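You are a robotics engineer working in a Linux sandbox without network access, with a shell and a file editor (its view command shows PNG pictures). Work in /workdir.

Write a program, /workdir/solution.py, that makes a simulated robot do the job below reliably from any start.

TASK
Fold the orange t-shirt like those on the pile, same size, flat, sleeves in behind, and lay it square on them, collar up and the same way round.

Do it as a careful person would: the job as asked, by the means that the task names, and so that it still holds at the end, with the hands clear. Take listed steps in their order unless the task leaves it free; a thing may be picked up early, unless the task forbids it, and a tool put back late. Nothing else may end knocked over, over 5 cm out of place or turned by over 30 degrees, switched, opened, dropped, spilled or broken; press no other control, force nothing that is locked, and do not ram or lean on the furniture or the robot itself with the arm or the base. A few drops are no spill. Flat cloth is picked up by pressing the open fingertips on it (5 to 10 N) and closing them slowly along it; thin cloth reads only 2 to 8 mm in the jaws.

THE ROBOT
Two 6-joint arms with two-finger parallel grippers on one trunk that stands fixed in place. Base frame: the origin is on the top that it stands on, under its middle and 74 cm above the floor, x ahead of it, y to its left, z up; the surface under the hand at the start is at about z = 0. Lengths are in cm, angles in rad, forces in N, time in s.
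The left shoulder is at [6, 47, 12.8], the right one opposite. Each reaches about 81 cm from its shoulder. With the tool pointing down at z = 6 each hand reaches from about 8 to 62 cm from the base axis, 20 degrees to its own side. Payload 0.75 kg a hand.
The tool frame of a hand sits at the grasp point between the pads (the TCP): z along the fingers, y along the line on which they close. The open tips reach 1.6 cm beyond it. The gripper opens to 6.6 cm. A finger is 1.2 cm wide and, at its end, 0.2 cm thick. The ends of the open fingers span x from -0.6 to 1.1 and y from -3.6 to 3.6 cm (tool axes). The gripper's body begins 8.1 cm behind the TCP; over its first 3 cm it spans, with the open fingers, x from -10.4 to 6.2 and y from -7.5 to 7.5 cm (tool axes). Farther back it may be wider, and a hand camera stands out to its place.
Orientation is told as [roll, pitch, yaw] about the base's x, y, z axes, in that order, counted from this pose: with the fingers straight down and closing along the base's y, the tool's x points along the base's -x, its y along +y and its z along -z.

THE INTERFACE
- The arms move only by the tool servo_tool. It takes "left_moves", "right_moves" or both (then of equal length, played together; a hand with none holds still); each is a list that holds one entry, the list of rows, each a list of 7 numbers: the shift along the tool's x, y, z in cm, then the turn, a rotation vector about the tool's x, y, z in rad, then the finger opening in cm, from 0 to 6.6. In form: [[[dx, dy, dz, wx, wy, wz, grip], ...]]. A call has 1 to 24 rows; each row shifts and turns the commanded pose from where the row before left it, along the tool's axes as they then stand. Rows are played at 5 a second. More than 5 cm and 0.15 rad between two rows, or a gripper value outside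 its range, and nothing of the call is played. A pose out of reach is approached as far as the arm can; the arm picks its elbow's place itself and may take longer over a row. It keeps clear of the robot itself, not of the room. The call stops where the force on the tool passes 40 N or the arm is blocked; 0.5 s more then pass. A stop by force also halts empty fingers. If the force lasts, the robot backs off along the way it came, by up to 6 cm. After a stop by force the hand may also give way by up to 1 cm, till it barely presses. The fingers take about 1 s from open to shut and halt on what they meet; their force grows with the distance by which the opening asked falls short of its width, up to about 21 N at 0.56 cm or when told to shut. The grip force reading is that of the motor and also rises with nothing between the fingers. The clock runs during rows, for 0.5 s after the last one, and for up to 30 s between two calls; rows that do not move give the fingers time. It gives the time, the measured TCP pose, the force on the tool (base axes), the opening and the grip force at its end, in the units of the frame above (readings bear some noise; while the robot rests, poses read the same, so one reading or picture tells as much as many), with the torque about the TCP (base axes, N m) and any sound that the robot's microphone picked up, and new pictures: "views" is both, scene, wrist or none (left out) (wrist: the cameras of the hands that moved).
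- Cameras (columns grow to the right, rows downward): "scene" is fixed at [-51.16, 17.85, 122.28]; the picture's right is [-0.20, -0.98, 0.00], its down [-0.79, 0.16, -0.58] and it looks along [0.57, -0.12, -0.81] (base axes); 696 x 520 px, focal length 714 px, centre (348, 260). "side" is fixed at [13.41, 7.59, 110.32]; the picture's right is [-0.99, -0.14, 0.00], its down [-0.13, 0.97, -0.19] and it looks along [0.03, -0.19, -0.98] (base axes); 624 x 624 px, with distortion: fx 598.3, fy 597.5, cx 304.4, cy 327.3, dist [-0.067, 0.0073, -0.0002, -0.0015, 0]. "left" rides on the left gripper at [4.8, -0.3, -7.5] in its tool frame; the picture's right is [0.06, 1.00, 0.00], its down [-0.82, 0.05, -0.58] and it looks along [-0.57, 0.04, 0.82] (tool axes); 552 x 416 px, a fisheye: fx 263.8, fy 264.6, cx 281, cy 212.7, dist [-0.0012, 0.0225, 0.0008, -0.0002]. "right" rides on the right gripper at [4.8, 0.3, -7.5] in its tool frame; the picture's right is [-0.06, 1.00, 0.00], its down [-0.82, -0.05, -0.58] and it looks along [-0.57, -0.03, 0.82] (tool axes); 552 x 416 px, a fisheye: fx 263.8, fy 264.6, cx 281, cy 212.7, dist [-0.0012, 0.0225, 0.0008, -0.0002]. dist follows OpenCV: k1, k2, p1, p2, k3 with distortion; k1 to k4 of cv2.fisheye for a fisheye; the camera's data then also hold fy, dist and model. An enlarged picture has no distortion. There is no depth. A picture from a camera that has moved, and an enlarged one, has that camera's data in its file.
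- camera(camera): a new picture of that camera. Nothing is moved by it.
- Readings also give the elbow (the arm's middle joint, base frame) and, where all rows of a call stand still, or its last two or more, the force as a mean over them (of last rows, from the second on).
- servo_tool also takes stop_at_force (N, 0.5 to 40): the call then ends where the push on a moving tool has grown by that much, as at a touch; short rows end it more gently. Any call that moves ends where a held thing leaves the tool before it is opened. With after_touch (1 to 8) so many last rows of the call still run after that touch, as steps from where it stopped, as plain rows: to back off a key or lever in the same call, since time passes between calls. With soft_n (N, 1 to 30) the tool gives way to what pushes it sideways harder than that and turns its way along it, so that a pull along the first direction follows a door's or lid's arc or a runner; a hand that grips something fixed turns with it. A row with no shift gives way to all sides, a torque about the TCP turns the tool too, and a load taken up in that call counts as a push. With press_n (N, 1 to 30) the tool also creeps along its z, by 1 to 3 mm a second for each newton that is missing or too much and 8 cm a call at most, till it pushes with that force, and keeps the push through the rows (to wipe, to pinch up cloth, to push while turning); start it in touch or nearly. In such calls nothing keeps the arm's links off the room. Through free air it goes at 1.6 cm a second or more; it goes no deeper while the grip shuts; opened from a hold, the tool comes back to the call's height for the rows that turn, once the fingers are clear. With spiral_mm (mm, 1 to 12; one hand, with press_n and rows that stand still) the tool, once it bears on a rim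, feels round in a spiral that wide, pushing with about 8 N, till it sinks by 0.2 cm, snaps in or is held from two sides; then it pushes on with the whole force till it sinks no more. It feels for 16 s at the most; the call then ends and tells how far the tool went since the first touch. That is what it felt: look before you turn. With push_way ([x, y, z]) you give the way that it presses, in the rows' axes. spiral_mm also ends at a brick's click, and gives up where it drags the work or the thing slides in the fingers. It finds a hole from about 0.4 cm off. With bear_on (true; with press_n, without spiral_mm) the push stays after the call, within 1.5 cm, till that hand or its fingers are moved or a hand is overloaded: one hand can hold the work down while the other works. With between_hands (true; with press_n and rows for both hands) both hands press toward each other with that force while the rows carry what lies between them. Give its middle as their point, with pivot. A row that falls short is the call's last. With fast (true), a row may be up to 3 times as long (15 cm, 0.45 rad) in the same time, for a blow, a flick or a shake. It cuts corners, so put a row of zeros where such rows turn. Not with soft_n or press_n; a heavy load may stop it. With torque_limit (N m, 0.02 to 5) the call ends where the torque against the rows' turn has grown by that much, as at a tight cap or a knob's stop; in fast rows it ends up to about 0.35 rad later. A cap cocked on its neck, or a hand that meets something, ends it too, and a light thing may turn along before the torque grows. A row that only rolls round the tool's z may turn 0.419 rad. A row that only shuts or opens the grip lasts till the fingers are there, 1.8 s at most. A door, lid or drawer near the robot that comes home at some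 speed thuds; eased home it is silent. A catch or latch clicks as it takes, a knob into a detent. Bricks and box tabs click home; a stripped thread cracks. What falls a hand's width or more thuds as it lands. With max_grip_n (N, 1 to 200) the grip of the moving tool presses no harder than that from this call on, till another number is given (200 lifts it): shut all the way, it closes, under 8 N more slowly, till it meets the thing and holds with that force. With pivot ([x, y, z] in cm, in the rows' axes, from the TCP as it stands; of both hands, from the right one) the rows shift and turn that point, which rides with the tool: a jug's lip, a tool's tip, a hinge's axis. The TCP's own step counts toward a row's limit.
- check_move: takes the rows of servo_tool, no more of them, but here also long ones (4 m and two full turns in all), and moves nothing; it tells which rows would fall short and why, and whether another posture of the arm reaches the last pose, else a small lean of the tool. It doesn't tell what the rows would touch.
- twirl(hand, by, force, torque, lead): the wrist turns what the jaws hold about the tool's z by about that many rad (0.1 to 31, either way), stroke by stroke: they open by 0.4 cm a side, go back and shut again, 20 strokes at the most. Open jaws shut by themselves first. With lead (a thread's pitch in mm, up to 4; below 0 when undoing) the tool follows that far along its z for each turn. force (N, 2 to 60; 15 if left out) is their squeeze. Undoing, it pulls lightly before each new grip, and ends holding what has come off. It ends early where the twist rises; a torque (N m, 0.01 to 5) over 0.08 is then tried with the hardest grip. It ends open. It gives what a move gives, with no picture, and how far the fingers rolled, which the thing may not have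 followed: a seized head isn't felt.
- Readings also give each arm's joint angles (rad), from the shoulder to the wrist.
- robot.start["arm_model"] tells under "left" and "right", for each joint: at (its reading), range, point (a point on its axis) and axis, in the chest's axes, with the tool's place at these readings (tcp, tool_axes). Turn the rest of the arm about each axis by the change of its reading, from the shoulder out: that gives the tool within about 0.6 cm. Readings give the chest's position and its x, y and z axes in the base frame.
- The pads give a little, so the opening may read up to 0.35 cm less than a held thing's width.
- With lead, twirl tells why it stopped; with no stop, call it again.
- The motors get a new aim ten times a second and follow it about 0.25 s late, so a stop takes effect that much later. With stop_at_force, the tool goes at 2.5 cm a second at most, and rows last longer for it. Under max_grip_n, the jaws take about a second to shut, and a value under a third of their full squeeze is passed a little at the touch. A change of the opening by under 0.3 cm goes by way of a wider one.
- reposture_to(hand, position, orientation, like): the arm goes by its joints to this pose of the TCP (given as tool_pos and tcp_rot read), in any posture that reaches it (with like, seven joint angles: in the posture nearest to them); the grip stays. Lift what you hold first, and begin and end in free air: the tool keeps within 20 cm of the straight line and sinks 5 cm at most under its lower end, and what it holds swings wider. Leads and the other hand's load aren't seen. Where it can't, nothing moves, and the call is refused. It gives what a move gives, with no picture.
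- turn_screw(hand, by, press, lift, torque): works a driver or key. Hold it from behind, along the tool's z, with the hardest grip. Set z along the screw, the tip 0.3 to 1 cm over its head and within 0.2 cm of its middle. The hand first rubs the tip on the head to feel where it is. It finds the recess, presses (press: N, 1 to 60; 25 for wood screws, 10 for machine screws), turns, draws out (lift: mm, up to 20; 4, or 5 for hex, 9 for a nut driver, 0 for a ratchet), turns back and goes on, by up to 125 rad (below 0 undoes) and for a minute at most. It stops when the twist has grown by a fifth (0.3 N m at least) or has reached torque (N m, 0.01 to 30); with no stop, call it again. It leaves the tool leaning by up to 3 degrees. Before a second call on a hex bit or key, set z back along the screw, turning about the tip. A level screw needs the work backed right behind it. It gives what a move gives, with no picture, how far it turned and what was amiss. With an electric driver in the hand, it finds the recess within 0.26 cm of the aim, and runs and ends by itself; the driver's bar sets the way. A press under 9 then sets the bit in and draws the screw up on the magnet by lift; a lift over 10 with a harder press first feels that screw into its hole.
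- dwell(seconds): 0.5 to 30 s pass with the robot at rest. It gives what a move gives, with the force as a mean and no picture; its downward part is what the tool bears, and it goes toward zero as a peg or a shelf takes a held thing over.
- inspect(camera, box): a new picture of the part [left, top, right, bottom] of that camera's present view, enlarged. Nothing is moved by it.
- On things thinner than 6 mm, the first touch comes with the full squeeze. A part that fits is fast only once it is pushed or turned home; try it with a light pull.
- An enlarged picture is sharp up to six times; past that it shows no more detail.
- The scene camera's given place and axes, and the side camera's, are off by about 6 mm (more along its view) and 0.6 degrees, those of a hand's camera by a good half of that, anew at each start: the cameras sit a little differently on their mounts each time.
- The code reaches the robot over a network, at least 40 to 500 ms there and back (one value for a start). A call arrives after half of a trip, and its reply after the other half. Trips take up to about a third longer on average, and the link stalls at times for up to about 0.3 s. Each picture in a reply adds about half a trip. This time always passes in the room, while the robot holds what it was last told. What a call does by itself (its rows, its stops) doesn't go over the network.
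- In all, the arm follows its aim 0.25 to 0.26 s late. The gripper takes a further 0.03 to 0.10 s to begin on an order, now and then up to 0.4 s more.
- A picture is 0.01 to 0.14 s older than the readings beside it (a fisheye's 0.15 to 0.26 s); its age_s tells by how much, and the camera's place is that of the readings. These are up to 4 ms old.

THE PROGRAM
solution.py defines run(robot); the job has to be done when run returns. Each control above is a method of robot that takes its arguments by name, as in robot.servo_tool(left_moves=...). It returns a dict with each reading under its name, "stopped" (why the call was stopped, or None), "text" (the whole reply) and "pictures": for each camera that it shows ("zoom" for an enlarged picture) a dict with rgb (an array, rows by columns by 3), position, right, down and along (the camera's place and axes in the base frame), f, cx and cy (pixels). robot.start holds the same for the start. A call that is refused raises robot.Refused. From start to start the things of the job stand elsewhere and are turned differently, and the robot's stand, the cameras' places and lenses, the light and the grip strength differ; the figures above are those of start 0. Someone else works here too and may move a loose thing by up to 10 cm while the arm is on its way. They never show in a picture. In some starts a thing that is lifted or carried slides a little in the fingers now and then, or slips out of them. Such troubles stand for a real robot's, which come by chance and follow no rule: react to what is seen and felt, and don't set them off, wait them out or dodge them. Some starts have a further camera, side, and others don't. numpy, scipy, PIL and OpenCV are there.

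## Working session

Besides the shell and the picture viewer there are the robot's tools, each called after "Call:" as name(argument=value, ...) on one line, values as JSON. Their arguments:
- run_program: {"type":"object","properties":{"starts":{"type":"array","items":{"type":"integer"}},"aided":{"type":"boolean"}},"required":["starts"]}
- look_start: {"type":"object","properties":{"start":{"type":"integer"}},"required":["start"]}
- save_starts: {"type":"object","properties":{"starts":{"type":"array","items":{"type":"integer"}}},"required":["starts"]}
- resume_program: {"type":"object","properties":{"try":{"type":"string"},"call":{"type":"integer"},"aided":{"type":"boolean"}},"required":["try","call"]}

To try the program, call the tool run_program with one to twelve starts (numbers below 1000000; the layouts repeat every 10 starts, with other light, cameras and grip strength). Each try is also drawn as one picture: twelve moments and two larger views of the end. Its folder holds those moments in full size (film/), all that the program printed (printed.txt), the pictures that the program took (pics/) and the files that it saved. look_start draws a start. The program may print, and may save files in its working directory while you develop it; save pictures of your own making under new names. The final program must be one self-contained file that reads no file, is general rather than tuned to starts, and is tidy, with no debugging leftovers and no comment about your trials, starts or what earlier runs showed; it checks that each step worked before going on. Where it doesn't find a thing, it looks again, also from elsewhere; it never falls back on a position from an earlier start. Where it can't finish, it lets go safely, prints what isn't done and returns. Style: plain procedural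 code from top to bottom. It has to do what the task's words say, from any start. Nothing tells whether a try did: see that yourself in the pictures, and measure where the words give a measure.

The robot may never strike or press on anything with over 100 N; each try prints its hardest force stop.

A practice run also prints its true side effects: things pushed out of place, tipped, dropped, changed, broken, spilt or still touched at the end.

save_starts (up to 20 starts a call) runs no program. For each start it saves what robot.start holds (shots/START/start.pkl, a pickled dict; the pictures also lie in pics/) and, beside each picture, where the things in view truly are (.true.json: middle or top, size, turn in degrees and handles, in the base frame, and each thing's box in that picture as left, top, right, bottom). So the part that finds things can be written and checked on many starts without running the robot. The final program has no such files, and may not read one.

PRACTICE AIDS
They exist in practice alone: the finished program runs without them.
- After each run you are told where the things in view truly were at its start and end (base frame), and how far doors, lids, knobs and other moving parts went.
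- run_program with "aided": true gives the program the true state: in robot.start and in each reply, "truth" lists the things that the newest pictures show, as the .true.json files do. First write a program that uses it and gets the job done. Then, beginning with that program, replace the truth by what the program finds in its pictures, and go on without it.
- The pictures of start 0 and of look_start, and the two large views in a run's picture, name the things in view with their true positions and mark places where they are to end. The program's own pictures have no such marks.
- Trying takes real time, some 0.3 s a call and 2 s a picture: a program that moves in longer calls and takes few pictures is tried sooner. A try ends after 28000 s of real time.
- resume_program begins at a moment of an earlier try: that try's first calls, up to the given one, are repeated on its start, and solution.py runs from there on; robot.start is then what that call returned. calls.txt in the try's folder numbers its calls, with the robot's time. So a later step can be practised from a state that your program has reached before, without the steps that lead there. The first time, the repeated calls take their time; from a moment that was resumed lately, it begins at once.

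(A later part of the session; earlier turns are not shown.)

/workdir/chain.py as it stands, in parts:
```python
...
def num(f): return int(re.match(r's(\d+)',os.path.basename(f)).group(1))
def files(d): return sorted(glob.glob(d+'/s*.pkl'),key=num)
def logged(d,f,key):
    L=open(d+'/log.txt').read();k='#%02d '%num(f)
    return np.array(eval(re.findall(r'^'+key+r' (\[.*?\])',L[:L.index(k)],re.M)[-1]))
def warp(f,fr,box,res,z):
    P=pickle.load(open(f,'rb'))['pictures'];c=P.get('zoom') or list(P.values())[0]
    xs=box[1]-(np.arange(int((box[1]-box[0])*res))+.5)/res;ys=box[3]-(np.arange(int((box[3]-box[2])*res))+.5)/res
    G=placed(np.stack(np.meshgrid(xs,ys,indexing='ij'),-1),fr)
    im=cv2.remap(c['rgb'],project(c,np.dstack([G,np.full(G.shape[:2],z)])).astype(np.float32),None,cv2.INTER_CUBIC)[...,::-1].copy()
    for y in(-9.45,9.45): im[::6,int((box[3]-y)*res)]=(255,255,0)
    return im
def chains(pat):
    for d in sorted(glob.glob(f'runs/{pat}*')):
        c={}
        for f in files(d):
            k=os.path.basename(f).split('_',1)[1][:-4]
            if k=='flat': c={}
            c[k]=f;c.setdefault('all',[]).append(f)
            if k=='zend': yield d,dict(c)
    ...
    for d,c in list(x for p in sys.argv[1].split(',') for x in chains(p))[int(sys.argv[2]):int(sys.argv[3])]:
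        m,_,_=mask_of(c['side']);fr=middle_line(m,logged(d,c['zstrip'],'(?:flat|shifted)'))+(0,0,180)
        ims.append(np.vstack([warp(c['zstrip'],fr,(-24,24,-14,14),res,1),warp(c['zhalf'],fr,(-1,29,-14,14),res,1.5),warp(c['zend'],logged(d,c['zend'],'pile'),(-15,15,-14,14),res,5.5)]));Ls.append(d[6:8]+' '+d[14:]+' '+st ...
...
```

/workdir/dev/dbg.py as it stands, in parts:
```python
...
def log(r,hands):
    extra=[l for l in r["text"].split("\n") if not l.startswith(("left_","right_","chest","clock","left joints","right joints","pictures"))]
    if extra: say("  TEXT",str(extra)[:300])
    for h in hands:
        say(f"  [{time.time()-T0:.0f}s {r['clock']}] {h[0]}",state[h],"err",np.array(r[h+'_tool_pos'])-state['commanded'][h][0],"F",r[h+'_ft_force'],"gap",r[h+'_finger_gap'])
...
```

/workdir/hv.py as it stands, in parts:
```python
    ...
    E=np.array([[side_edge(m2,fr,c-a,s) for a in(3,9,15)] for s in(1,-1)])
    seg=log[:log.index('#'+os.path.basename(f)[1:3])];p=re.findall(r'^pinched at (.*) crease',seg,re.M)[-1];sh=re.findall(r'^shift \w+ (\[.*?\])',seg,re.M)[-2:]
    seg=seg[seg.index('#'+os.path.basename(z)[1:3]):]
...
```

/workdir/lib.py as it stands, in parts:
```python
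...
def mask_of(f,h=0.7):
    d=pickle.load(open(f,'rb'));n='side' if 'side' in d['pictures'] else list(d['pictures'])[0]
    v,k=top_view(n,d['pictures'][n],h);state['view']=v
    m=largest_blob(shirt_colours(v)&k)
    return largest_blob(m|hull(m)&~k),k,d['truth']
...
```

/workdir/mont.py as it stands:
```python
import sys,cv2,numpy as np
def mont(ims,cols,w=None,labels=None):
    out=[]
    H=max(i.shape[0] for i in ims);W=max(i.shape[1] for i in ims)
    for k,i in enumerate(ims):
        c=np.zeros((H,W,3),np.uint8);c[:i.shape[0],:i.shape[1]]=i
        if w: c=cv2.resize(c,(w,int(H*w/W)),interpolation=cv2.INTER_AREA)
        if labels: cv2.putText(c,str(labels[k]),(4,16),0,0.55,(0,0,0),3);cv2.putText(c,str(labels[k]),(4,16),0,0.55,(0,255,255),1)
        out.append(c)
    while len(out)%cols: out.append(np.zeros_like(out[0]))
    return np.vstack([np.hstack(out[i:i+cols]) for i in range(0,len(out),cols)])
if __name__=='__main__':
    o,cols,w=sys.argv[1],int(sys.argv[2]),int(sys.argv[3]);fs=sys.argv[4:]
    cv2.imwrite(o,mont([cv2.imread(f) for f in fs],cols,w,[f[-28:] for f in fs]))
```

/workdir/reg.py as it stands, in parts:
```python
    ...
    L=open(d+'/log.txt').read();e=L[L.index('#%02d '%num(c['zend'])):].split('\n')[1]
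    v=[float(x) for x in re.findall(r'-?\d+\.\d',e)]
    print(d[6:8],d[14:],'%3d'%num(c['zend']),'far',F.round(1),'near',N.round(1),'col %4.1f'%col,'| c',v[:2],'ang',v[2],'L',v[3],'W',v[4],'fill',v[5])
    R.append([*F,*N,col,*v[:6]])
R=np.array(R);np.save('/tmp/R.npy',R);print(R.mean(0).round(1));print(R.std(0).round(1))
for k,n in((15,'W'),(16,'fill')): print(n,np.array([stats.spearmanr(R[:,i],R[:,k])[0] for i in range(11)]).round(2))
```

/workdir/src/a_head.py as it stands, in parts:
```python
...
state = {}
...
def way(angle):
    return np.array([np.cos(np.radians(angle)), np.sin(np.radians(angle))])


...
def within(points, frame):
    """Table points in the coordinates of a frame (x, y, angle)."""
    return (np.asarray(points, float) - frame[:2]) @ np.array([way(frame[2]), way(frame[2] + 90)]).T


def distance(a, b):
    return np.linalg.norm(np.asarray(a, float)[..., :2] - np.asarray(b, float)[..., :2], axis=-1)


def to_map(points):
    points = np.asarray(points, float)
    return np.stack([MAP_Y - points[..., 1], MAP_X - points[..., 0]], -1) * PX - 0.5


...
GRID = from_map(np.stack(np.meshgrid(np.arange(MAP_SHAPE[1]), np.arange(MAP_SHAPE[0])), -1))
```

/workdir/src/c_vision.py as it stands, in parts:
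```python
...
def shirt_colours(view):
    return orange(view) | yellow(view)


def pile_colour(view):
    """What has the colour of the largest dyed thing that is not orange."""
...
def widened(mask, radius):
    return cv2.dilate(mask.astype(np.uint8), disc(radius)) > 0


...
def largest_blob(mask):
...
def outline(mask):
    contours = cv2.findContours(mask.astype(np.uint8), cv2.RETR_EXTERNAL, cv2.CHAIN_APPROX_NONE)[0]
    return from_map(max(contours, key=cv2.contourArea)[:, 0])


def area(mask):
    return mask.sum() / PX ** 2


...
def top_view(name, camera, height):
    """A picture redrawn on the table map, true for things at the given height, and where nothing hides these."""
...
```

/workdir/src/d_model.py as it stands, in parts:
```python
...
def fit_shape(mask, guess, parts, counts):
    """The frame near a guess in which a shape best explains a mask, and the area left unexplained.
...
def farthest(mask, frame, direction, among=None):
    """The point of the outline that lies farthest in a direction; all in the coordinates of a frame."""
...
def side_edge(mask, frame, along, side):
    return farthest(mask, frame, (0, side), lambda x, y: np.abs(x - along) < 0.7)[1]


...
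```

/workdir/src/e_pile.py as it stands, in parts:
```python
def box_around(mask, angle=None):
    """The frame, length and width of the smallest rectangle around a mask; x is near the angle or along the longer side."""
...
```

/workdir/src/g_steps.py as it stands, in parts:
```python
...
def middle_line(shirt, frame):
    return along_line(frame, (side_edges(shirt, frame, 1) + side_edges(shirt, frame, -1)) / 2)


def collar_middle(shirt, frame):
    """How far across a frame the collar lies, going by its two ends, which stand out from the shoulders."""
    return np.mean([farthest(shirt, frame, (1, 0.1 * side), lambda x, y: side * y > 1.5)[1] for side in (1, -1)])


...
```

View /workdir/v/a.png

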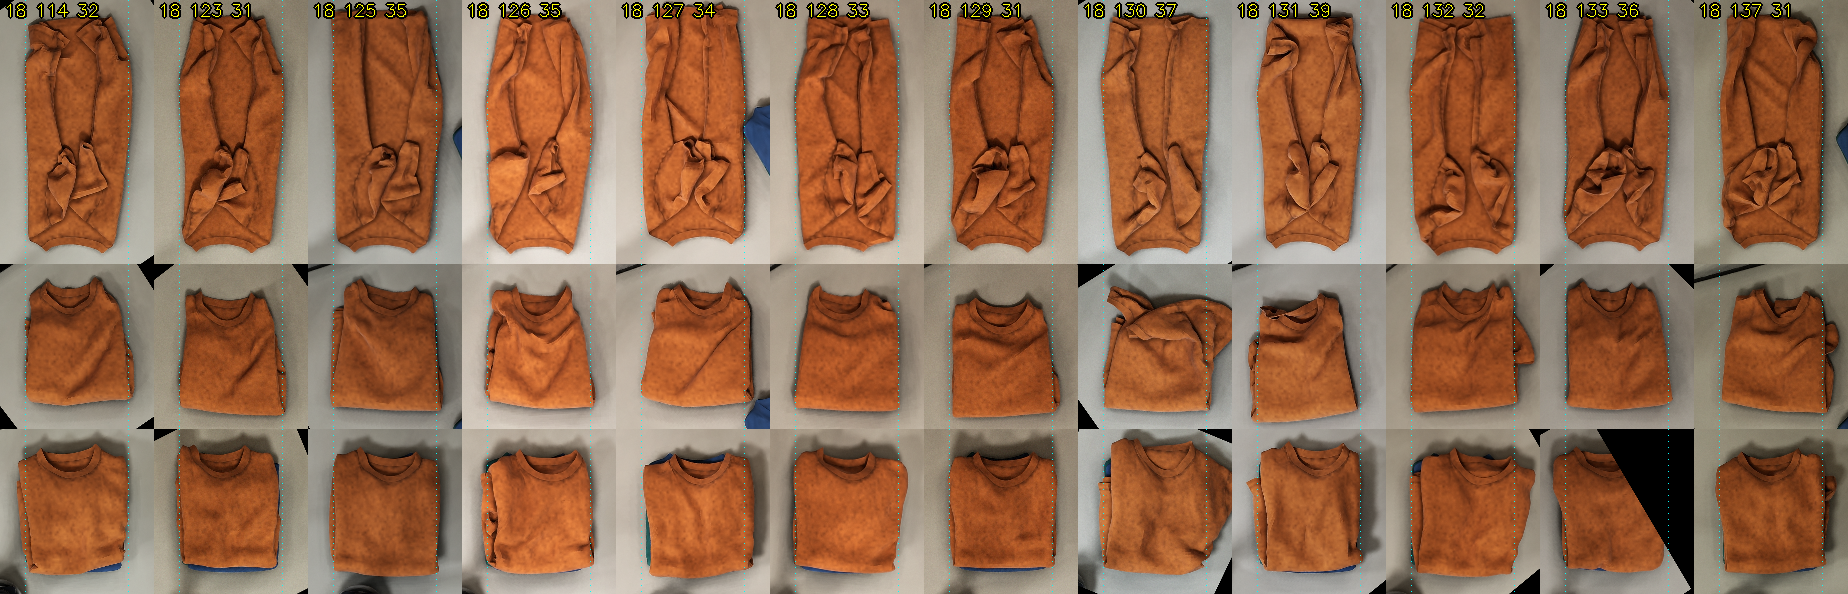

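```bash
cd /workdir; cat > reg2.py <<'EOF'
from chain import *
np.set_printoptions(linewidth=220,suppress=True)
R=[]
for d,c in (x for p in sys.argv[1].split(',') for x in chains(p)):
    m,_,_=mask_of(c['side']);fr=middle_line(m,logged(d,c['zstrip'],'(?:flat|shifted)'))
    top=farthest(m,fr,(1,0))[0];xs=top-np.array([40,33,24,14,7.])
    N=np.array([side_edge(m,fr,x,1) for x in xs]);F=-np.array([side_edge(m,fr,x,-1) for x in xs]);col=collar_middle(m,fr)
    L=open(d+'/log.txt').read();seg=L[L.index('#%02d '%num(c['flat'])):L.index('#%02d '%num(c['zend']))]
    sl=[float(x) for x in re.findall(r'^slope (\S+)',seg,re.M)[-2:]]
    p=[float(x) for x in re.findall(r'-?\d+\.\d',re.findall(r'^pinched at (.*) crease',seg,re.M)[-1])]
    far=[x for x in re.findall(r'^pinched at \[(\S+), (\S+)\] line (\S+)',seg,re.M) if float(x[0])>0 and float(x[1])<0][0]
    near=re.findall(r'^pinched at \[(\S+), (\S+)\] .*line (\S+)',seg,re.M)[0]
    e,_,_=mask_of(c['end'],5.7);pf=logged(d,c['zend'],'pile')
    if area(e)<330 or d[14:] in('130',): continue
    lo=farthest(e,pf,(-1,0))[0]
    ys=np.arange(-6,7.);cs=np.polyfit(ys,[farthest(e,pf,(-1,0),lambda x,y:abs(y-v)<.4)[0] for v in ys],1)[0];pf=pf-(0,0,np.degrees(cs))
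    E=np.array([[s*side_edge(e,pf,lo+x,s) for x in(2.5,13.5,19.5)] for s in(1,-1)]);E=E[:,1:]-E[:,:1]
    print(d[6:8],d[14:],'%3d'%num(c['zend']),'farp',*far,'nearp',*near,'taper F %4.1f N %4.1f'%(F[0]-F[4],N[0]-N[4]),'pin',np.round([top-p[0],p[1],top-p[2],p[3]],1),'sl',sl,'crease %3.0f'%-np.degrees(cs),'L',E[0].round(1),'R',E[1].round(1))
    R.append([F[0]-F[2],F[4]-F[2],N[0]-N[2],N[4]-N[2],sl[0],sl[1],col,p[1]+p[3],p[0]-p[2],*E.ravel(),-np.degrees(cs),*map(float,far),F[4],*map(float,near),N[4]])
R=np.array(R);np.save('/tmp/R.npy',R);print(R.mean(0).round(1));print(R.std(0).round(1))
for k,n in((9,'Lhem'),(10,'Lsh'),(11,'Rhem'),(12,'Rsh')): print(n,np.array([stats.spearmanr(R[:,i],R[:,k])[0] for i in range(9)]).round(2))
print('F4',[round(stats.spearmanr(R[:,i],R[:,17])[0],2) for i in(14,15,16)],'N4',[round(stats.spearmanr(R[:,i],R[:,21])[0],2) for i in(18,19,20)])
EOF
python3 reg2.py 017,018,019
```

```text
17 110  30 farp 6.2 -18.9 -8.7 nearp 5.9 15.2 8.7 taper F  0.9 N  0.2 pin [ 3.6 -6.5  4.6  5.3] sl [2.2, -1.3] crease  -5 L [ 1.4 -0.2] R [0.8 0.2]
17 116  36 farp 6.3 -19.7 -8.4 nearp 6.2 17.0 8.8 taper F  0.0 N -1.8 pin [ 3.2 -6.5  4.   5.4] sl [-2.1, -3.0] crease  -4 L [1.  0.4] R [0.4 0.9]
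17 118  31 farp 6.4 -20.0 -8.6 nearp 5.9 14.2 8.7 taper F  1.4 N -0.1 pin [ 4.6 -6.3  5.   5.2] sl [-0.2, -1.9] crease  -4 L [2.  2.5] R [1.2 0.6]
17 119  30 farp 6.1 -19.7 -8.7 nearp 6.0 16.5 8.7 taper F  1.3 N -2.0 pin [ 4.3 -7.3  4.1  6.1] sl [-2.2, -3.2] crease  -3 L [1.2 0.1] R [0.6 0.2]
17 120  32 farp 5.9 -19.6 -8.6 nearp 5.9 17.2 8.7 taper F  1.3 N  1.5 pin [ 3.9 -6.2  4.4  5.2] sl [-3.2, -2.9] crease  -4 L [ 1.8 -0.2] R [ 0.  -0.2]
17 122  30 farp 6.2 -18.4 -8.7 nearp 6.1 15.7 8.7 taper F  1.0 N  1.3 pin [ 3.8 -6.5  3.8  4.8] sl [-2.8, 0.0] crease  -8 L [1.8 1.2] R [0.1 0. ]
18 114  32 farp 6.3 -19.0 -8.7 nearp 6.1 16.3 8.7 taper F -0.1 N -0.1 pin [ 4.  -7.   4.5  5.4] sl [-5.4, -4.4] crease   9 L [ 0.  -1.1] R [2.5 2.7]
18 123  31 farp 6.4 -18.9 -8.6 nearp 6.1 15.1 8.7 taper F -1.1 N -0.8 pin [ 4.  -7.7  5.3  6.1] sl [-5.0, 4.9] crease  -1 L [0.9 0.7] R [ 0.2 -0.6]
18 125  35 farp 6.1 -20.4 -8.3 nearp 5.8 16.1 8.7 taper F  0.7 N -0.5 pin [ 4.6 -7.3  4.9  6.5] sl [2.9, 3.0] crease  -3 L [0.7 0.4] R [-0.1 -0.8]
18 126  35 farp 6.2 -17.7 -8.7 nearp 6.0 16.4 8.8 taper F -1.1 N -0.5 pin [ 4.4 -6.9  4.5  5.9] sl [-1.2, 3.7] crease   2 L [ 0.5 -0.6] R [ 0.  -0.8]
18 127  34 farp 5.9 -21.6 -8.8 nearp 5.8 16.4 8.7 taper F -0.2 N -1.3 pin [ 4.5 -7.1  3.3  6.8] sl [3.1, 0.8] crease   2 L [0.4 0.6] R [0.9 0.4]
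18 128  33 farp 6.3 -18.5 -8.4 nearp 5.7 14.9 8.8 taper F -1.2 N -0.8 pin [ 3.8 -6.8  5.   5.7] sl [-1.0, 2.5] crease  -5 L [0.8 1.1] R [0.8 0.9]
18 129  31 farp 6.1 -19.6 -8.4 nearp 5.8 15.9 8.6 taper F -0.9 N -1.5 pin [ 4.7 -7.7  4.7  6.3] sl [-1.0, -2.8] crease  -0 L [ 0.4 -0.1] R [ 0.2 -0.4]
18 131  39 farp 6.1 -19.0 -8.8 nearp 5.9 15.1 8.8 taper F -0.4 N  0.2 pin [ 2.  -7.1  3.6  6.4] sl [0.9, -4.1] crease   2 L [ 0.8 -0.6] R [-0.  -0.1]
18 132  32 farp 6.8 -17.9 -8.5 nearp 6.0 16.8 8.8 taper F -0.4 N -0.3 pin [ 4.8 -6.7  3.4  5.9] sl [-3.0, -4.3] crease  -1 L [ 1.1 -0.4] R [2.7 3.4]
18 137  31 farp 6.0 -20.2 -8.5 nearp 5.8 16.0 8.6 taper F -0.7 N -0.8 pin [ 4.9 -7.4  3.8  7. ] sl [-1.6, 6.4] crease   3 L [0.9 0.5] R [2.2 0.6]
19 200  31 farp 6.3 -17.7 -8.2 nearp 6.0 16.0 8.7 taper F  0.0 N -1.0 pin [ 3.6 -6.3  4.9  6.1] sl [1.3, -0.6] crease   4 L [ 1.1 -2.5] R [1.5 2. ]
19 200  63 farp 6.1 -19.8 -8.6 nearp 6.0 16.1 8.7 taper F  0.6 N  1.1 pin [ 3.7 -6.4  5.   6.2] sl [1.2, 0.8] crease   1 L [1.  0.1] R [0.7 1.2]
19 200 107 farp 5.7 -21.2 -8.6 nearp 5.8 17.5 8.7 taper F -0.4 N  1.1 pin [ 4.3 -7.4  4.1  5.2] sl [1.2, 0.3] crease   2 L [0.5 0.3] R [0.8 0.9]
19 201  36 farp 5.9 -17.4 -8.9 nearp 5.7 17.9 8.8 taper F  1.8 N -0.3 pin [ 2.6 -4.7  4.2  6.6] sl [-5.2, 3.9] crease   5 L [ 1.  -2.6] R [2.  2.7]
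19 202  31 farp 6.3 -20.1 -8.6 nearp 5.9 16.8 8.7 taper F  0.4 N -1.1 pin [ 3.6 -6.1  4.7  5.4] sl [-1.9, 0.5] crease  -3 L [2.3 1.1] R [1.  1.2]
19 202  65 farp 5.8 -18.5 -8.6 nearp 9.4 15.2 8.7 taper F  1.8 N -0.3 pin [ 3.5 -5.7  4.5  5.2] sl [0.2, 2.0] crease  -5 L [2.9 0.2] R [1.  0.8]
19 203  64 farp 6.2 -19.3 -8.8 nearp 5.7 17.3 8.7 taper F -0.7 N -1.2 pin [ 5.8 -6.3  3.3  6.5] sl [-2.7, -5.0] crease   4 L [1.5 1.9] R [ 1.2 -0.8]
19 204  82 farp 6.5 -19.5 -8.5 nearp 6.3 16.8 8.7 taper F -1.4 N -1.1 pin [ 4.5 -7.1  3.2  5.9] sl [-4.5, -1.2] crease   1 L [0.3 0.1] R [1.2 1.6]
19 205  35 farp 6.2 -19.9 -8.0 nearp 6.1 16.6 8.7 taper F -3.6 N -0.1 pin [ 4.2 -7.4  5.2  5.4] sl [-1.8, 2.3] crease  -5 L [1.1 0.3] R [0.7 0.7]
19 206  32 farp 6.5 -19.9 -8.5 nearp 5.9 14.7 8.8 taper F -3.1 N -1.9 pin [ 3.6 -7.3  4.7  5.3] sl [0.3, 0.7] crease  -2 L [0.9 1.5] R [-0.1 -0.5]
19 207  35 farp 6.2 -19.2 -8.5 nearp 6.2 16.8 8.7 taper F -0.6 N -1.0 pin [ 3.6 -5.8  4.6  6.5] sl [3.1, 4.8] crease   2 L [-0.6 -1. ] R [2.1 2.8]
19 207  78 farp 6.1 -20.3 -8.5 nearp 7.3 17.6 8.7 taper F -0.1 N  0.5 pin [ 3.8 -7.1  4.6  6.3] sl [2.7, 10.1] crease  -4 L [ 1.4 -0.9] R [0.9 0.5]
19 207 135 farp 5.9 -17.9 -8.2 nearp 10.0 16.9 8.7 taper F -1.0 N -0.1 pin [ 4.  -6.8  4.7  5.8] sl [3.5, 8.3] crease  -4 L [1.  1.7] R [1.7 0.4]
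19 208  30 farp 6.4 -20.4 -8.4 nearp 5.5 16.3 8.8 taper F -0.1 N  0.3 pin [ 4.1 -6.7  5.1  5.5] sl [-0.7, -6.5] crease  -3 L [0.9 1.5] R [ 0.3 -0.1]
19 209  30 farp 6.2 -17.6 -8.6 nearp 6.9 16.4 8.7 taper F  1.3 N  1.6 pin [ 3.5 -6.5  4.   5.2] sl [4.6, 4.1] crease   3 L [ 0.8 -3.4] R [1.  1.1]
19 210  32 farp 6.3 -18.1 -8.6 nearp 6.2 16.5 8.7 taper F -0.2 N  0.5 pin [ 3.7 -7.   3.7  5.5] sl [0.4, -1.4] crease   3 L [ 0.2 -1.8] R [1.5 2.2]
19 210  69 farp 5.7 -17.7 -8.6 nearp 6.0 16.3 8.7 taper F -1.2 N -0.5 pin [ 4.6 -6.9  3.9  5.8] sl [-1.4, -6.6] crease   6 L [ 0.2 -0.1] R [0.6 0.8]
19 211  39 farp 5.9 -18.0 -8.6 nearp 5.9 16.7 8.7 taper F  1.7 N  2.1 pin [ 3.6 -6.1  4.5  5. ] sl [-1.2, 0.6] crease   2 L [ 0.7 -1.9] R [1.6 0.2]
[ -0.9  -0.8  -1.4  -1.1  -0.6   0.3  -0.3  -0.9   0.4   1.   -0.    1.    0.7  -0.4   6.2 -19.2  -8.6   8.7   6.2  16.3   8.7   8.4]
[1.  0.7 1.  0.6 2.6 4.  1.1 0.8 1.  0.7 1.3 0.8 1.1 3.8 0.2 1.1 0.2 0.7 0.9 0.9 0.1 0.5]
Lhem [ 0.29 -0.35  0.13  0.14 -0.15 -0.02 -0.12  0.19  0.17]
Lsh [-0.15  0.26 -0.22  0.23 -0.07 -0.03 -0.32 -0.13 -0.12]
Rhem [ 0.02 -0.21  0.32  0.45 -0.03  0.14  0.41  0.35 -0.14]
Rsh [ 0.05 -0.07  0.36  0.43 -0.01  0.04  0.3   0.18  0.09]
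F4 [np.float64(0.16), np.float64(-0.36), np.float64(0.23)] N4 [np.float64(0.03), np.float64(0.28), np.float64(0.07)]
```

```bash
cd /workdir; cat > far.py <<'EOF'
from chain import *
ims=[];Ls=[];T=[]
for d,c in (x for p in sys.argv[1].split(',') for x in chains(p)):
    L=open(d+'/log.txt').read();seg=L[L.index('#%02d '%num(c['flat'])):L.index('#%02d '%num(c['zend']))]
    mm=[x for x in re.finditer(r'^pinched at \[(\S+), (\S+)\] line (\S+)',seg,re.M) if float(x[1])>0 and float(x[2])<0][0]
    before=int(re.findall(r'^#(\d+) side',seg[:mm.start()],re.M)[-1]);after=int(re.findall(r'^#(\d+) side',seg[mm.start():],re.M)[0])
    fb,fa=[glob.glob(d+'/s%02d_side.pkl'%n)[0] for n in(before,after)]
    fr=logged(d,fa,'shifted');m,_,_=mask_of(c['side']);f2=middle_line(m,logged(d,c['zstrip'],'(?:flat|shifted)'));top=farthest(m,f2,(1,0))[0]
    a=warp(fb,fr,(-3,24,-25,2),5.5,.7);cv2.circle(a,(int((2-float(mm[2]))*5.5),int((24-float(mm[1]))*5.5)),3,(0,255,0),-1)
    T.append((-side_edge(m,f2,top-7,-1),np.vstack([a,warp(fa,fr,(-3,24,-16,11),5.5,.7)]),d[14:]))
T.sort(key=lambda t:t[0])
cv2.imwrite('v/a.png',mont([t[1] for t in T],12,None,['%s %.1f'%(t[2],t[0]) for t in T]))
EOF
python3 far.py 017,018,019
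```

```text
(no output)
```

View /workdir/v/a.png

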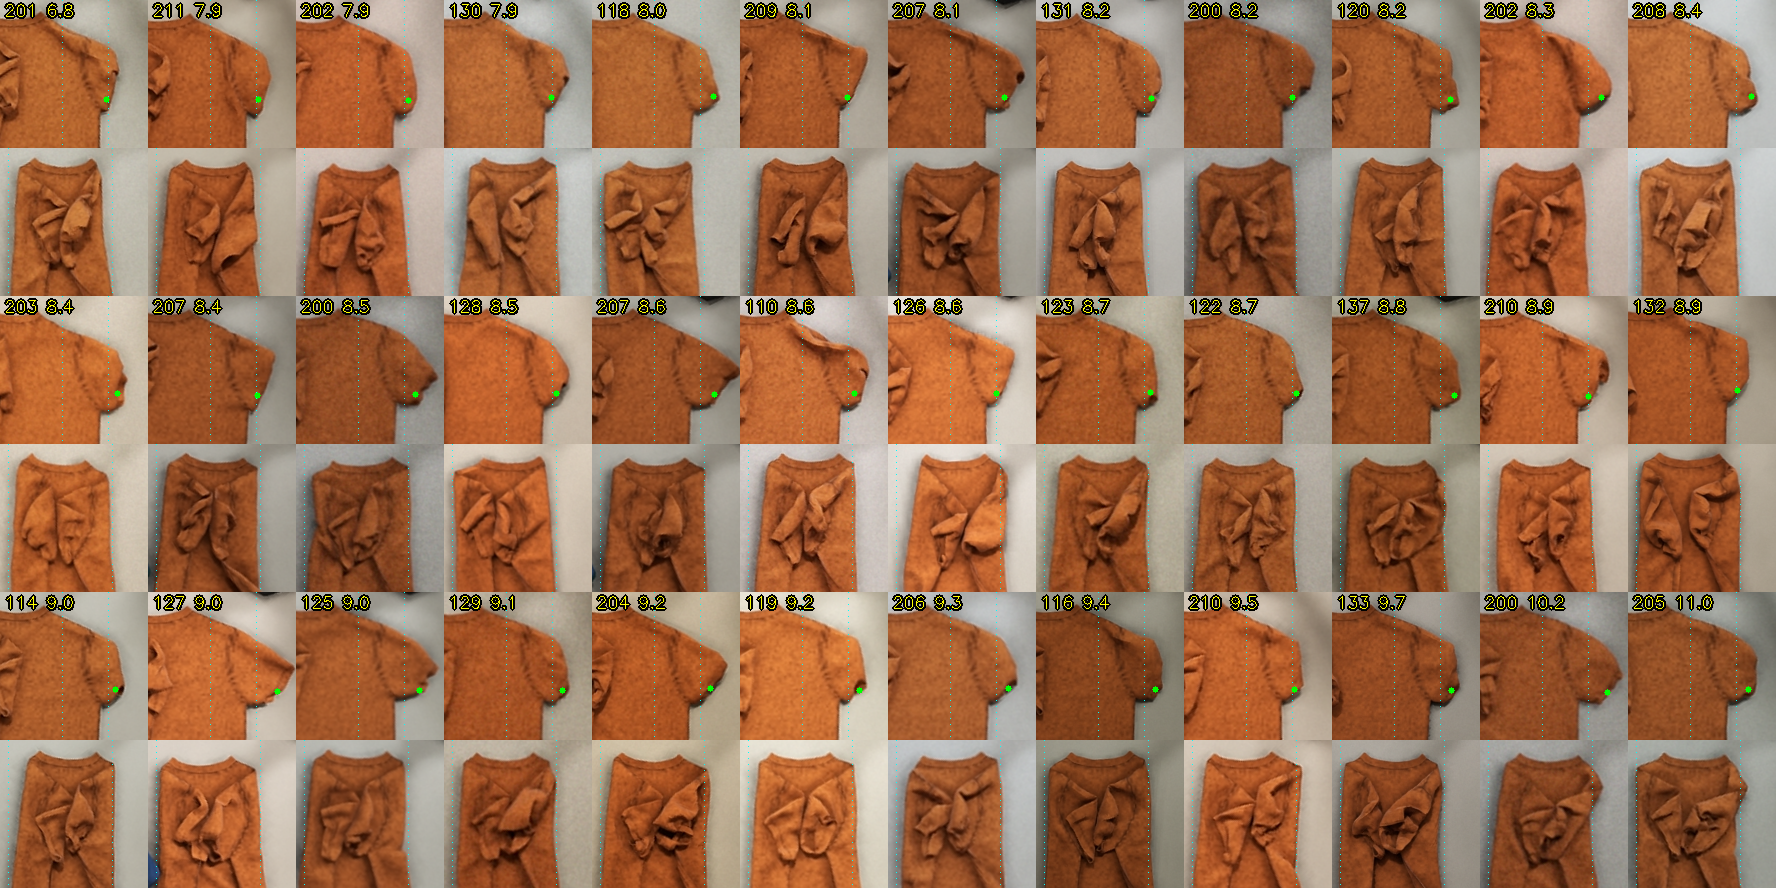

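```bash
cd /workdir; cat > rs2.py <<'EOF'
"""rs2.py run a b : shake-out sequences"""
from chain import *
def top(f):
    d=pickle.load(open(f,'rb'));n=list(d['pictures'])[0];state['reply']=d['reply']
    v,_=top_view(n,d['pictures'][n],.7);return v[...,::-1].copy()
rows=[]
for d in sorted(x for p in sys.argv[1].split(',') for x in glob.glob(f'runs/{p}*')):
    L=open(d+'/log.txt').read();seqs=[]
    for f in files(d):
        k=os.path.basename(f).split('_',1)[1][:-4]
        if k=='start' or not seqs: seqs.append([])
        seqs[-1].append((k,f))
    for i,s in enumerate(seqs[1:]):
        ks=[k for k,f in s];ok='side' in ks
        if i==0 and ok: continue
        rows.append((d,s[:ks.index('rect')+1] if 'rect' in ks else s,ok))
print(len(rows))
out=[]
for d,s,ok in rows[int(sys.argv[2]):int(sys.argv[3])]:
    ims=[]
    for k,f in s:
        if k in('start','dragged','diag','rect'): ims.append(top(f));cv2.putText(ims[-1],f'{d[14:]} {num(f)} {k}'+(' OK' if ok and k=='rect' else ''),(45,310),0,.9,(0,255,255),2)
        if k=='hover' and ims:
            for h,(p,yaw,*_) in pickle.load(open(f,'rb'))['spots'].items():
                cv2.line(ims[-1],*[to_map(p+t*way(yaw+90)).astype(int).tolist() for t in(2.2,-2.2)],(0,255,0) if h=='left' else (255,0,0),4)
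    ims=[cv2.resize(im[:320,40:480],None,fx=.42,fy=.42,interpolation=cv2.INTER_AREA) for im in ims]
    out.append(np.hstack(ims+[0*ims[0]]*(5-len(ims))))
if len(out)%2: out.append(0*out[0])
cv2.imwrite('v/a.png',np.hstack([np.vstack(out[:len(out)//2]),np.full((len(out)//2*out[0].shape[0],10,3),255,np.uint8),np.vstack(out[len(out)//2:])]))
EOF
python3 rs2.py 019 0 16; cp v/a.png v/b.png; python3 rs2.py 019 16 34
```

```text
32
32
```

View /workdir/v/b.png

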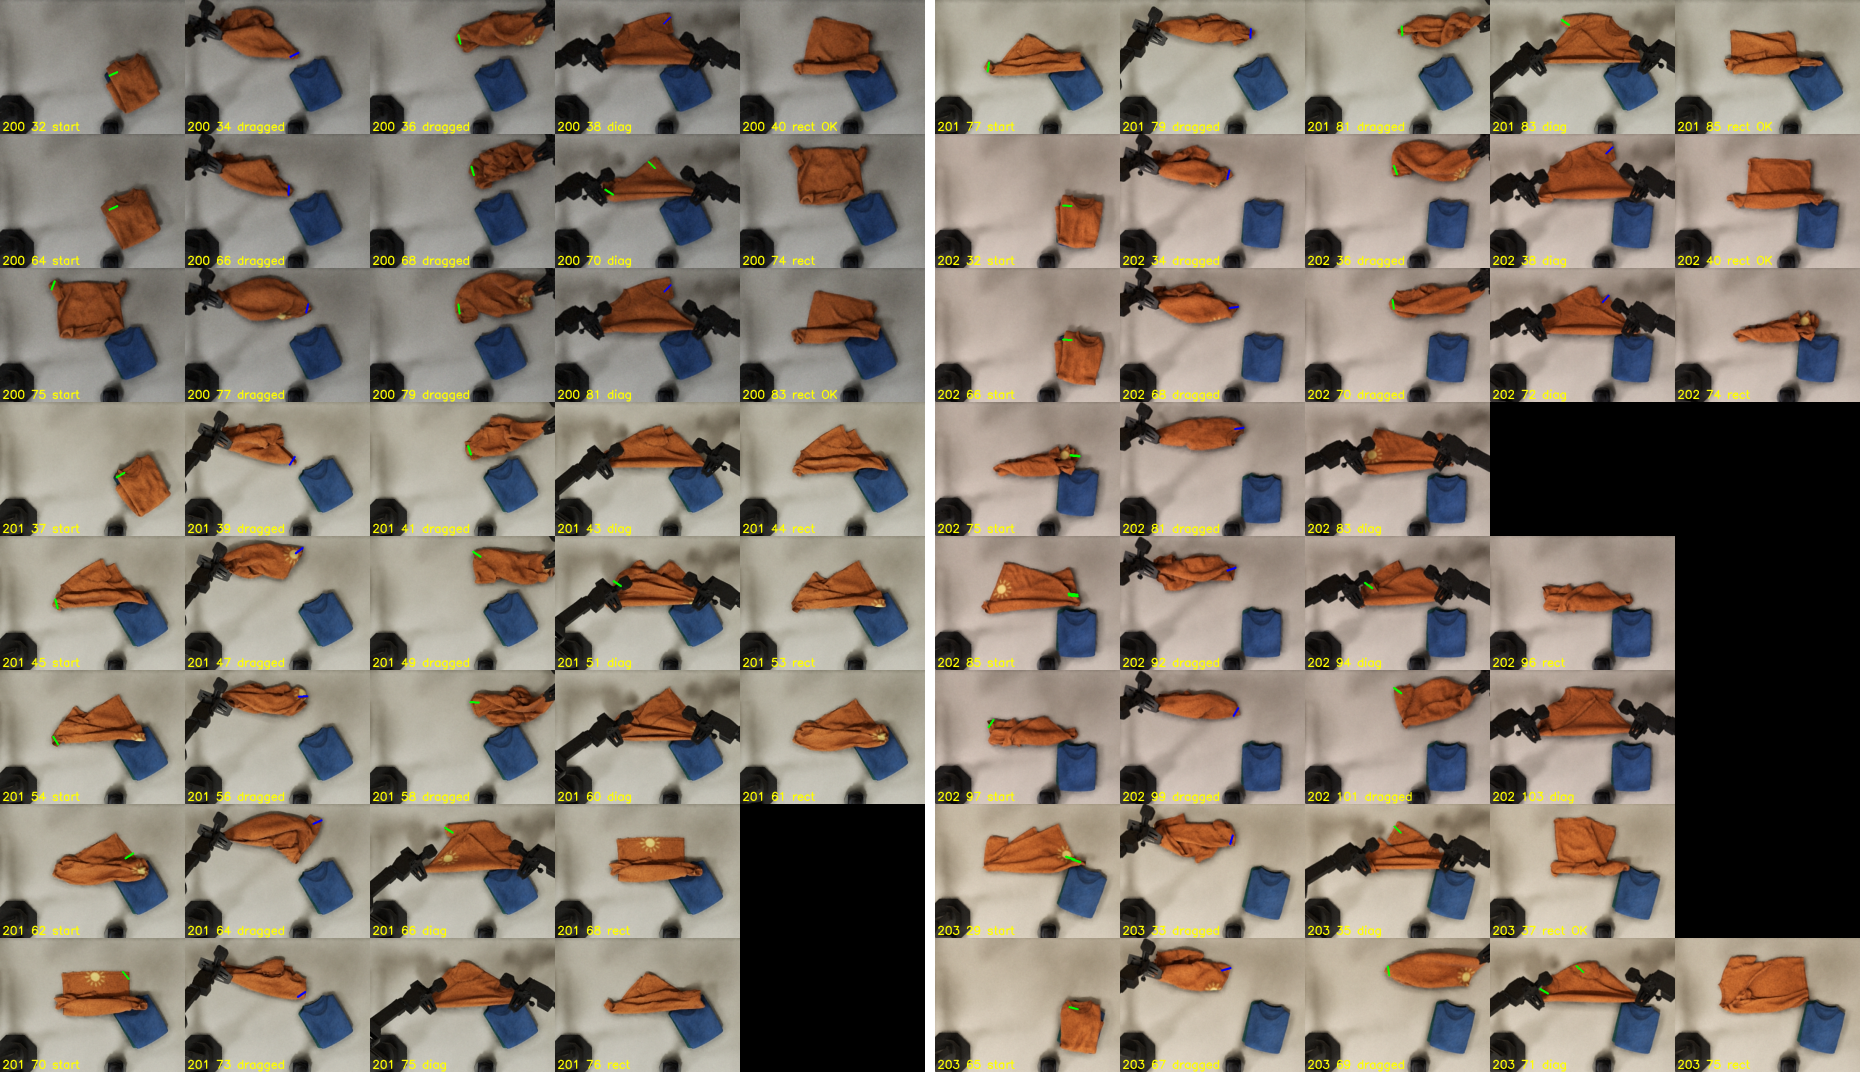

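View /workdir/v/a.png

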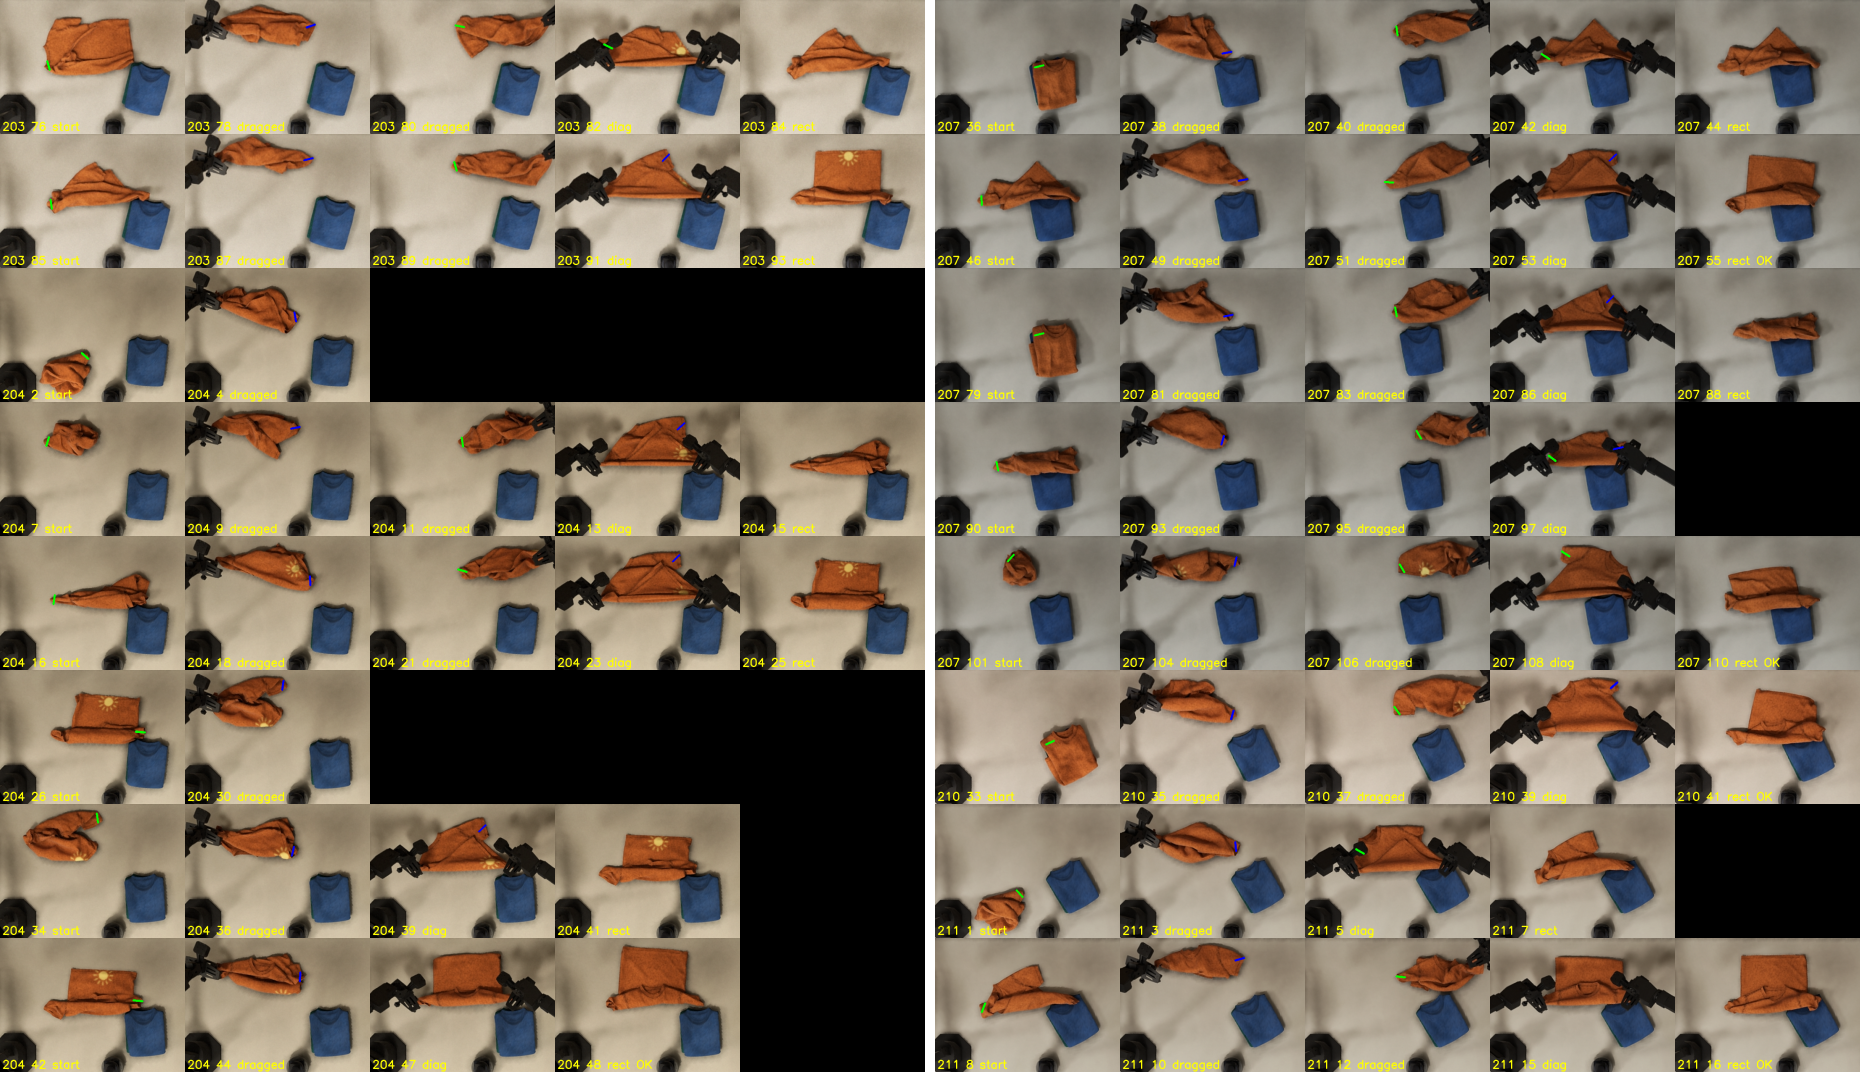

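```bash
cd /workdir; cat > pm2.py <<'EOF'
from chain import *
for d in sorted(glob.glob(f'runs/{sys.argv[1]}*')):
    shape=None
    for f in files(d):
        D=pickle.load(open(f,'rb'))
        if 'side' not in D['pictures']: continue
        view,free=top_view('side',D['pictures']['side'],3.7)
        if shape is None:
            m=largest_blob(pile_colour(view)&free);fr,_,_=box_around(m);shape=within(cv2.convexHull(outline(m).astype(np.float32))[:,0],fr);last=fr,f;continue
        counts=free&~widened(shirt_colours(view),1.0)&(distance(GRID,fr)<30);seen=pile_colour(view)&counts
        if area(seen)<200: continue
        fr,mis=fit_shape(seen,fr,[(shape,1.)],counts)
        if distance(fr,last[0])>.5 or abs(fr[2]-last[0][2])>3: print(last[1][5:],'->',os.path.basename(f),np.round(fr-last[0],1),round(mis))
        last=fr,f
EOF
python3 pm2.py '019_start20[02347]'; grep -h -A3 "^SETBACK the shirt does not lie where" runs/019_start20[13]/log.txt | cut -c1-200
```

```text
019_start202/s77_more.pkl -> s79_more.pkl [-3.2  0.3  2. ] 12
019_start202/s79_more.pkl -> s81_dragged.pkl [-0.3 -0.   3. ] 16
019_start203/s31_more.pkl -> s33_dragged.pkl [-1.   0.2  4.8] 16
019_start204/s28_more.pkl -> s30_dragged.pkl [-0.3  0.6  8.6] 19
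SETBACK the shirt does not lie where it should                  ~~~~~~~~~~~~^^^^^^^^^^^^^^
  File "solution.py", line 987, in crease_slope
    return np.polyfit(across, [top_edge(shirt, frame, y) for y in across], 1)[0]
                               ~~~~~~~~^^^^^^^^^^^^^^^^^
--
SETBACK the shirt does not lie where it should                  ~~~~~~~~~~~~^^^^^^^^^^^^^^
  File "solution.py", line 987, in crease_slope
    return np.polyfit(across, [top_edge(shirt, frame, y) for y in across], 1)[0]
                               ~~~~~~~~^^^^^^^^^^^^^^^^^
```

```bash
cd /workdir; ls runs/019_start203 | grep -n "s2[5-9]_\|s3[0-3]_" | tr '\n' ' '; ls runs/019_start201 | grep "s10[0-9]_" | tr '\n' ' '; cat tv.py | head -20; grep -B14 "^SETBACK the shirt does not lie where" runs/019_start203/log.txt | cut -c1-170;  grep -B10 -A14 "^SETBACK the shirt does not lie where" runs/019_start201/log.txt | cut -c1-170 | grep "^  \[\|^#"
```

```text
32:s25_hover.pkl 33:s26_dragged.pkl 34:s27_hover.pkl 35:s28_diag.pkl 36:s29_start.pkl 37:s30_hover.pkl 38:s31_more.pkl 39:s32_hover.pkl 40:s33_dragged.pkl s100_half.pkl import sys,glob,pickle,re
from mont import mont
for f in 'a_head c_vision'.split(): exec(open(f'/workdir/src/{f}.py').read())
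def tview(cam,z,box,res):
    xs = box[1]-(np.arange(int((box[1]-box[0])*res))+.5)/res
    ys = box[3]-(np.arange(int((box[3]-box[2])*res))+.5)/res
    X, Y = np.meshgrid(xs, ys, indexing="ij")
    uv = project(cam, np.stack([X, Y, np.full_like(X, z)], -1)).astype(np.float32)
    return cv2.remap(cam["rgb"], uv[..., 0], uv[..., 1], cv2.INTER_CUBIC)
def show(f,box=(4,64,-18,52),res=8,cam=None):
    d=pickle.load(open(f,'rb'));P=d['pictures']
    c=P[cam] if cam in P else P.get('zoom') or P.get('side') or list(P.values())[0]
    im=tview(c,1.0,box,res)[...,::-1].copy()
    t=d.get('truth')
    px=lambda p:(int((box[3]-p[1])*res),int((box[1]-p[0])*res))
    for x in range(-10,70,10):
        for y in range(-60,90,10): cv2.drawMarker(im,px((x,y)),(0,0,0) if y else (0,0,255),0,3)
    if t:
        for p,n in zip(t['own_corners']+[t['neck']],['h0','h1','s2','s3','n']):
            cv2.circle(im,px(p),2,(255,0,255),-1);cv2.putText(im,n,px(p),0,.35,(255,255,255),1)
  [1642s 175.1] l [19.7, 23.2, 7.0, 65.6, -2.3, -5.1, 0.0] err [-0.3, 0.1, -1.3] F [-1.3, -2.1, -5.6] gap 0.4
  [1642s 175.1] r [12.9, 13.1, 7.2, 84.3, 3.6, 34.1, 0.0] err [0.4, -0.2, -2.5] F [2.1, 12.0, -1.2] gap 0.3
  [1671s 177.7] l [44.7, 11.6, 12.4, 65.6, -0.6, -1.4, 0.0] err [-0.3, -0.1, -0.9] F [-8.5, 6.9, -1.7] gap 0.4
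  [1671s 177.7] r [39.0, 2.4, 12.7, 84.3, 5.8, 36.5, 0.0] err [0.4, -0.2, -1.3] F [-5.5, -7.3, -2.0] gap 0.3
#19 mid
slope -0.9
  [1697s 180.0] l [53.9, 7.3, 2.2, 65.6, 0.0, 0.0, 0.0] err [-0.5, -0.1, -0.5] F [-10.5, 6.7, 0.9] gap 0.4
  [1697s 180.0] r [48.5, -1.5, 2.2, 84.3, 6.6, 37.4, 0.0] err [-0.1, -0.2, -0.8] F [-9.0, -5.8, 2.6] gap 0.3
#20 over
  [1730s 182.8] l [52.9, 8.2, 12.0, 65.6, 0.0, 0.0, 3.5] err [-0.2, -0.1, -2.7] F [3.5, -2.8, -2.0] gap 3.5
  [1730s 182.8] r [47.9, -4.8, 12.0, 84.3, 6.6, 37.4, 3.5] err [0.1, -0.3, -2.8] F [-1.1, -1.2, -3.7] gap 3.5
  [1754s 186.3] l [27.0, 54.0, 26.0, 18.4, 0.0, 0.0, 3.5] err [0.3, -0.3, -0.8] F [1.9, 0.9, -0.7] gap 3.5
  [1754s 186.3] r [30.0, -38.0, 26.0, 20.6, 0.0, 0.0, 3.5] err [0.4, 0.2, -0.4] F [5.7, 1.5, 4.8] gap 3.5
#21 half
SETBACK the shirt does not lie where it should                  ~~~~~~~~~~~~^^^^^^^^^^^^^^
  [5826s 926.4] l [56.2, 13.6, 2.2, 80.6, 0.0, 0.0, 0.0] err [0.0, 0.3, -1.5] F [8.6, -6.3, 2.7] gap 0.4
  [5826s 926.4] r [51.2, 1.8, 2.2, 84.7, 6.6, 37.4, 0.0] err [-0.4, 0.2, -1.0] F [-10.3, -6.6, 3.8] gap 0.3
#99 over
  [5844s 929.2] l [54.8, 14.5, 12.0, 80.6, 0.0, 0.0, 3.5] err [0.1, 0.4, -3.1] F [1.9, -0.5, -4.5] gap 3.5
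  [5844s 929.2] r [50.6, -1.6, 12.0, 84.7, 6.6, 37.4, 3.5] err [-0.4, -0.2, -3.2] F [-0.2, 0.7, -4.4] gap 3.5
  [5858s 932.4] l [27.0, 54.0, 26.0, 18.4, 0.0, 0.0, 3.5] err [0.5, -0.2, -1.0] F [2.6, 0.3, 0.7] gap 3.5
  [5858s 932.4] r [30.0, -38.0, 26.0, 20.6, 0.0, 0.0, 3.5] err [0.4, -0.1, -1.7] F [4.4, 1.2, 2.1] gap 3.5
#100 half
  [5866s 934.7] l [27.0, 54.0, 31.5, 18.4, 0.0, 0.0, 3.5] err [0.3, 0.2, -1.0] F [-3.0, -2.1, -5.6] gap 3.5
  [5866s 934.7] r [30.0, -38.0, 31.5, 20.6, 0.0, 0.0, 3.5] err [-0.2, -0.4, -1.9] F [-4.3, -0.5, -4.5] gap 3.5
```

```bash
cd /workdir; cat > raw.py <<'EOF'
"""raw.py cols width files: raw pictures"""
import sys,pickle,cv2,numpy as np
from mont import mont
ims=[];L=[]
for f in sys.argv[3:]:
    for n,c in pickle.load(open(f,'rb'))['pictures'].items():
        im=c['rgb'][...,::-1];w=int(sys.argv[2]);s=w/max(im.shape[:2]);im=cv2.resize(im,None,fx=s,fy=s,interpolation=cv2.INTER_AREA);o=np.zeros((w,w,3),np.uint8);o[:im.shape[0],:im.shape[1]]=im[:w,:w];ims.append(o);L.append(f[14:-4]+' '+n)
cv2.imwrite('v/a.png',mont(ims,int(sys.argv[1]),None,L))
EOF
python3 raw.py 5 370 runs/019_start203/s{17,20,21,22}_*.pkl runs/019_start203/s23* runs/019_start201/s{96,99,100}_*.pkl runs/019_start202/s7[68]_*; grep -A28 "^SETBACK the shirt does not lie where" runs/019_start203/log.txt | grep "^#\|^sh\|^SET"
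```

```text
SETBACK the shirt does not lie where it should                  ~~~~~~~~~~~~^^^^^^^^^^^^^^
shake ['left'] False
#22 dragged
#23 hover
shift right [2.4, 0.4] mismatch 14.7 of 147.0
#24 more
```

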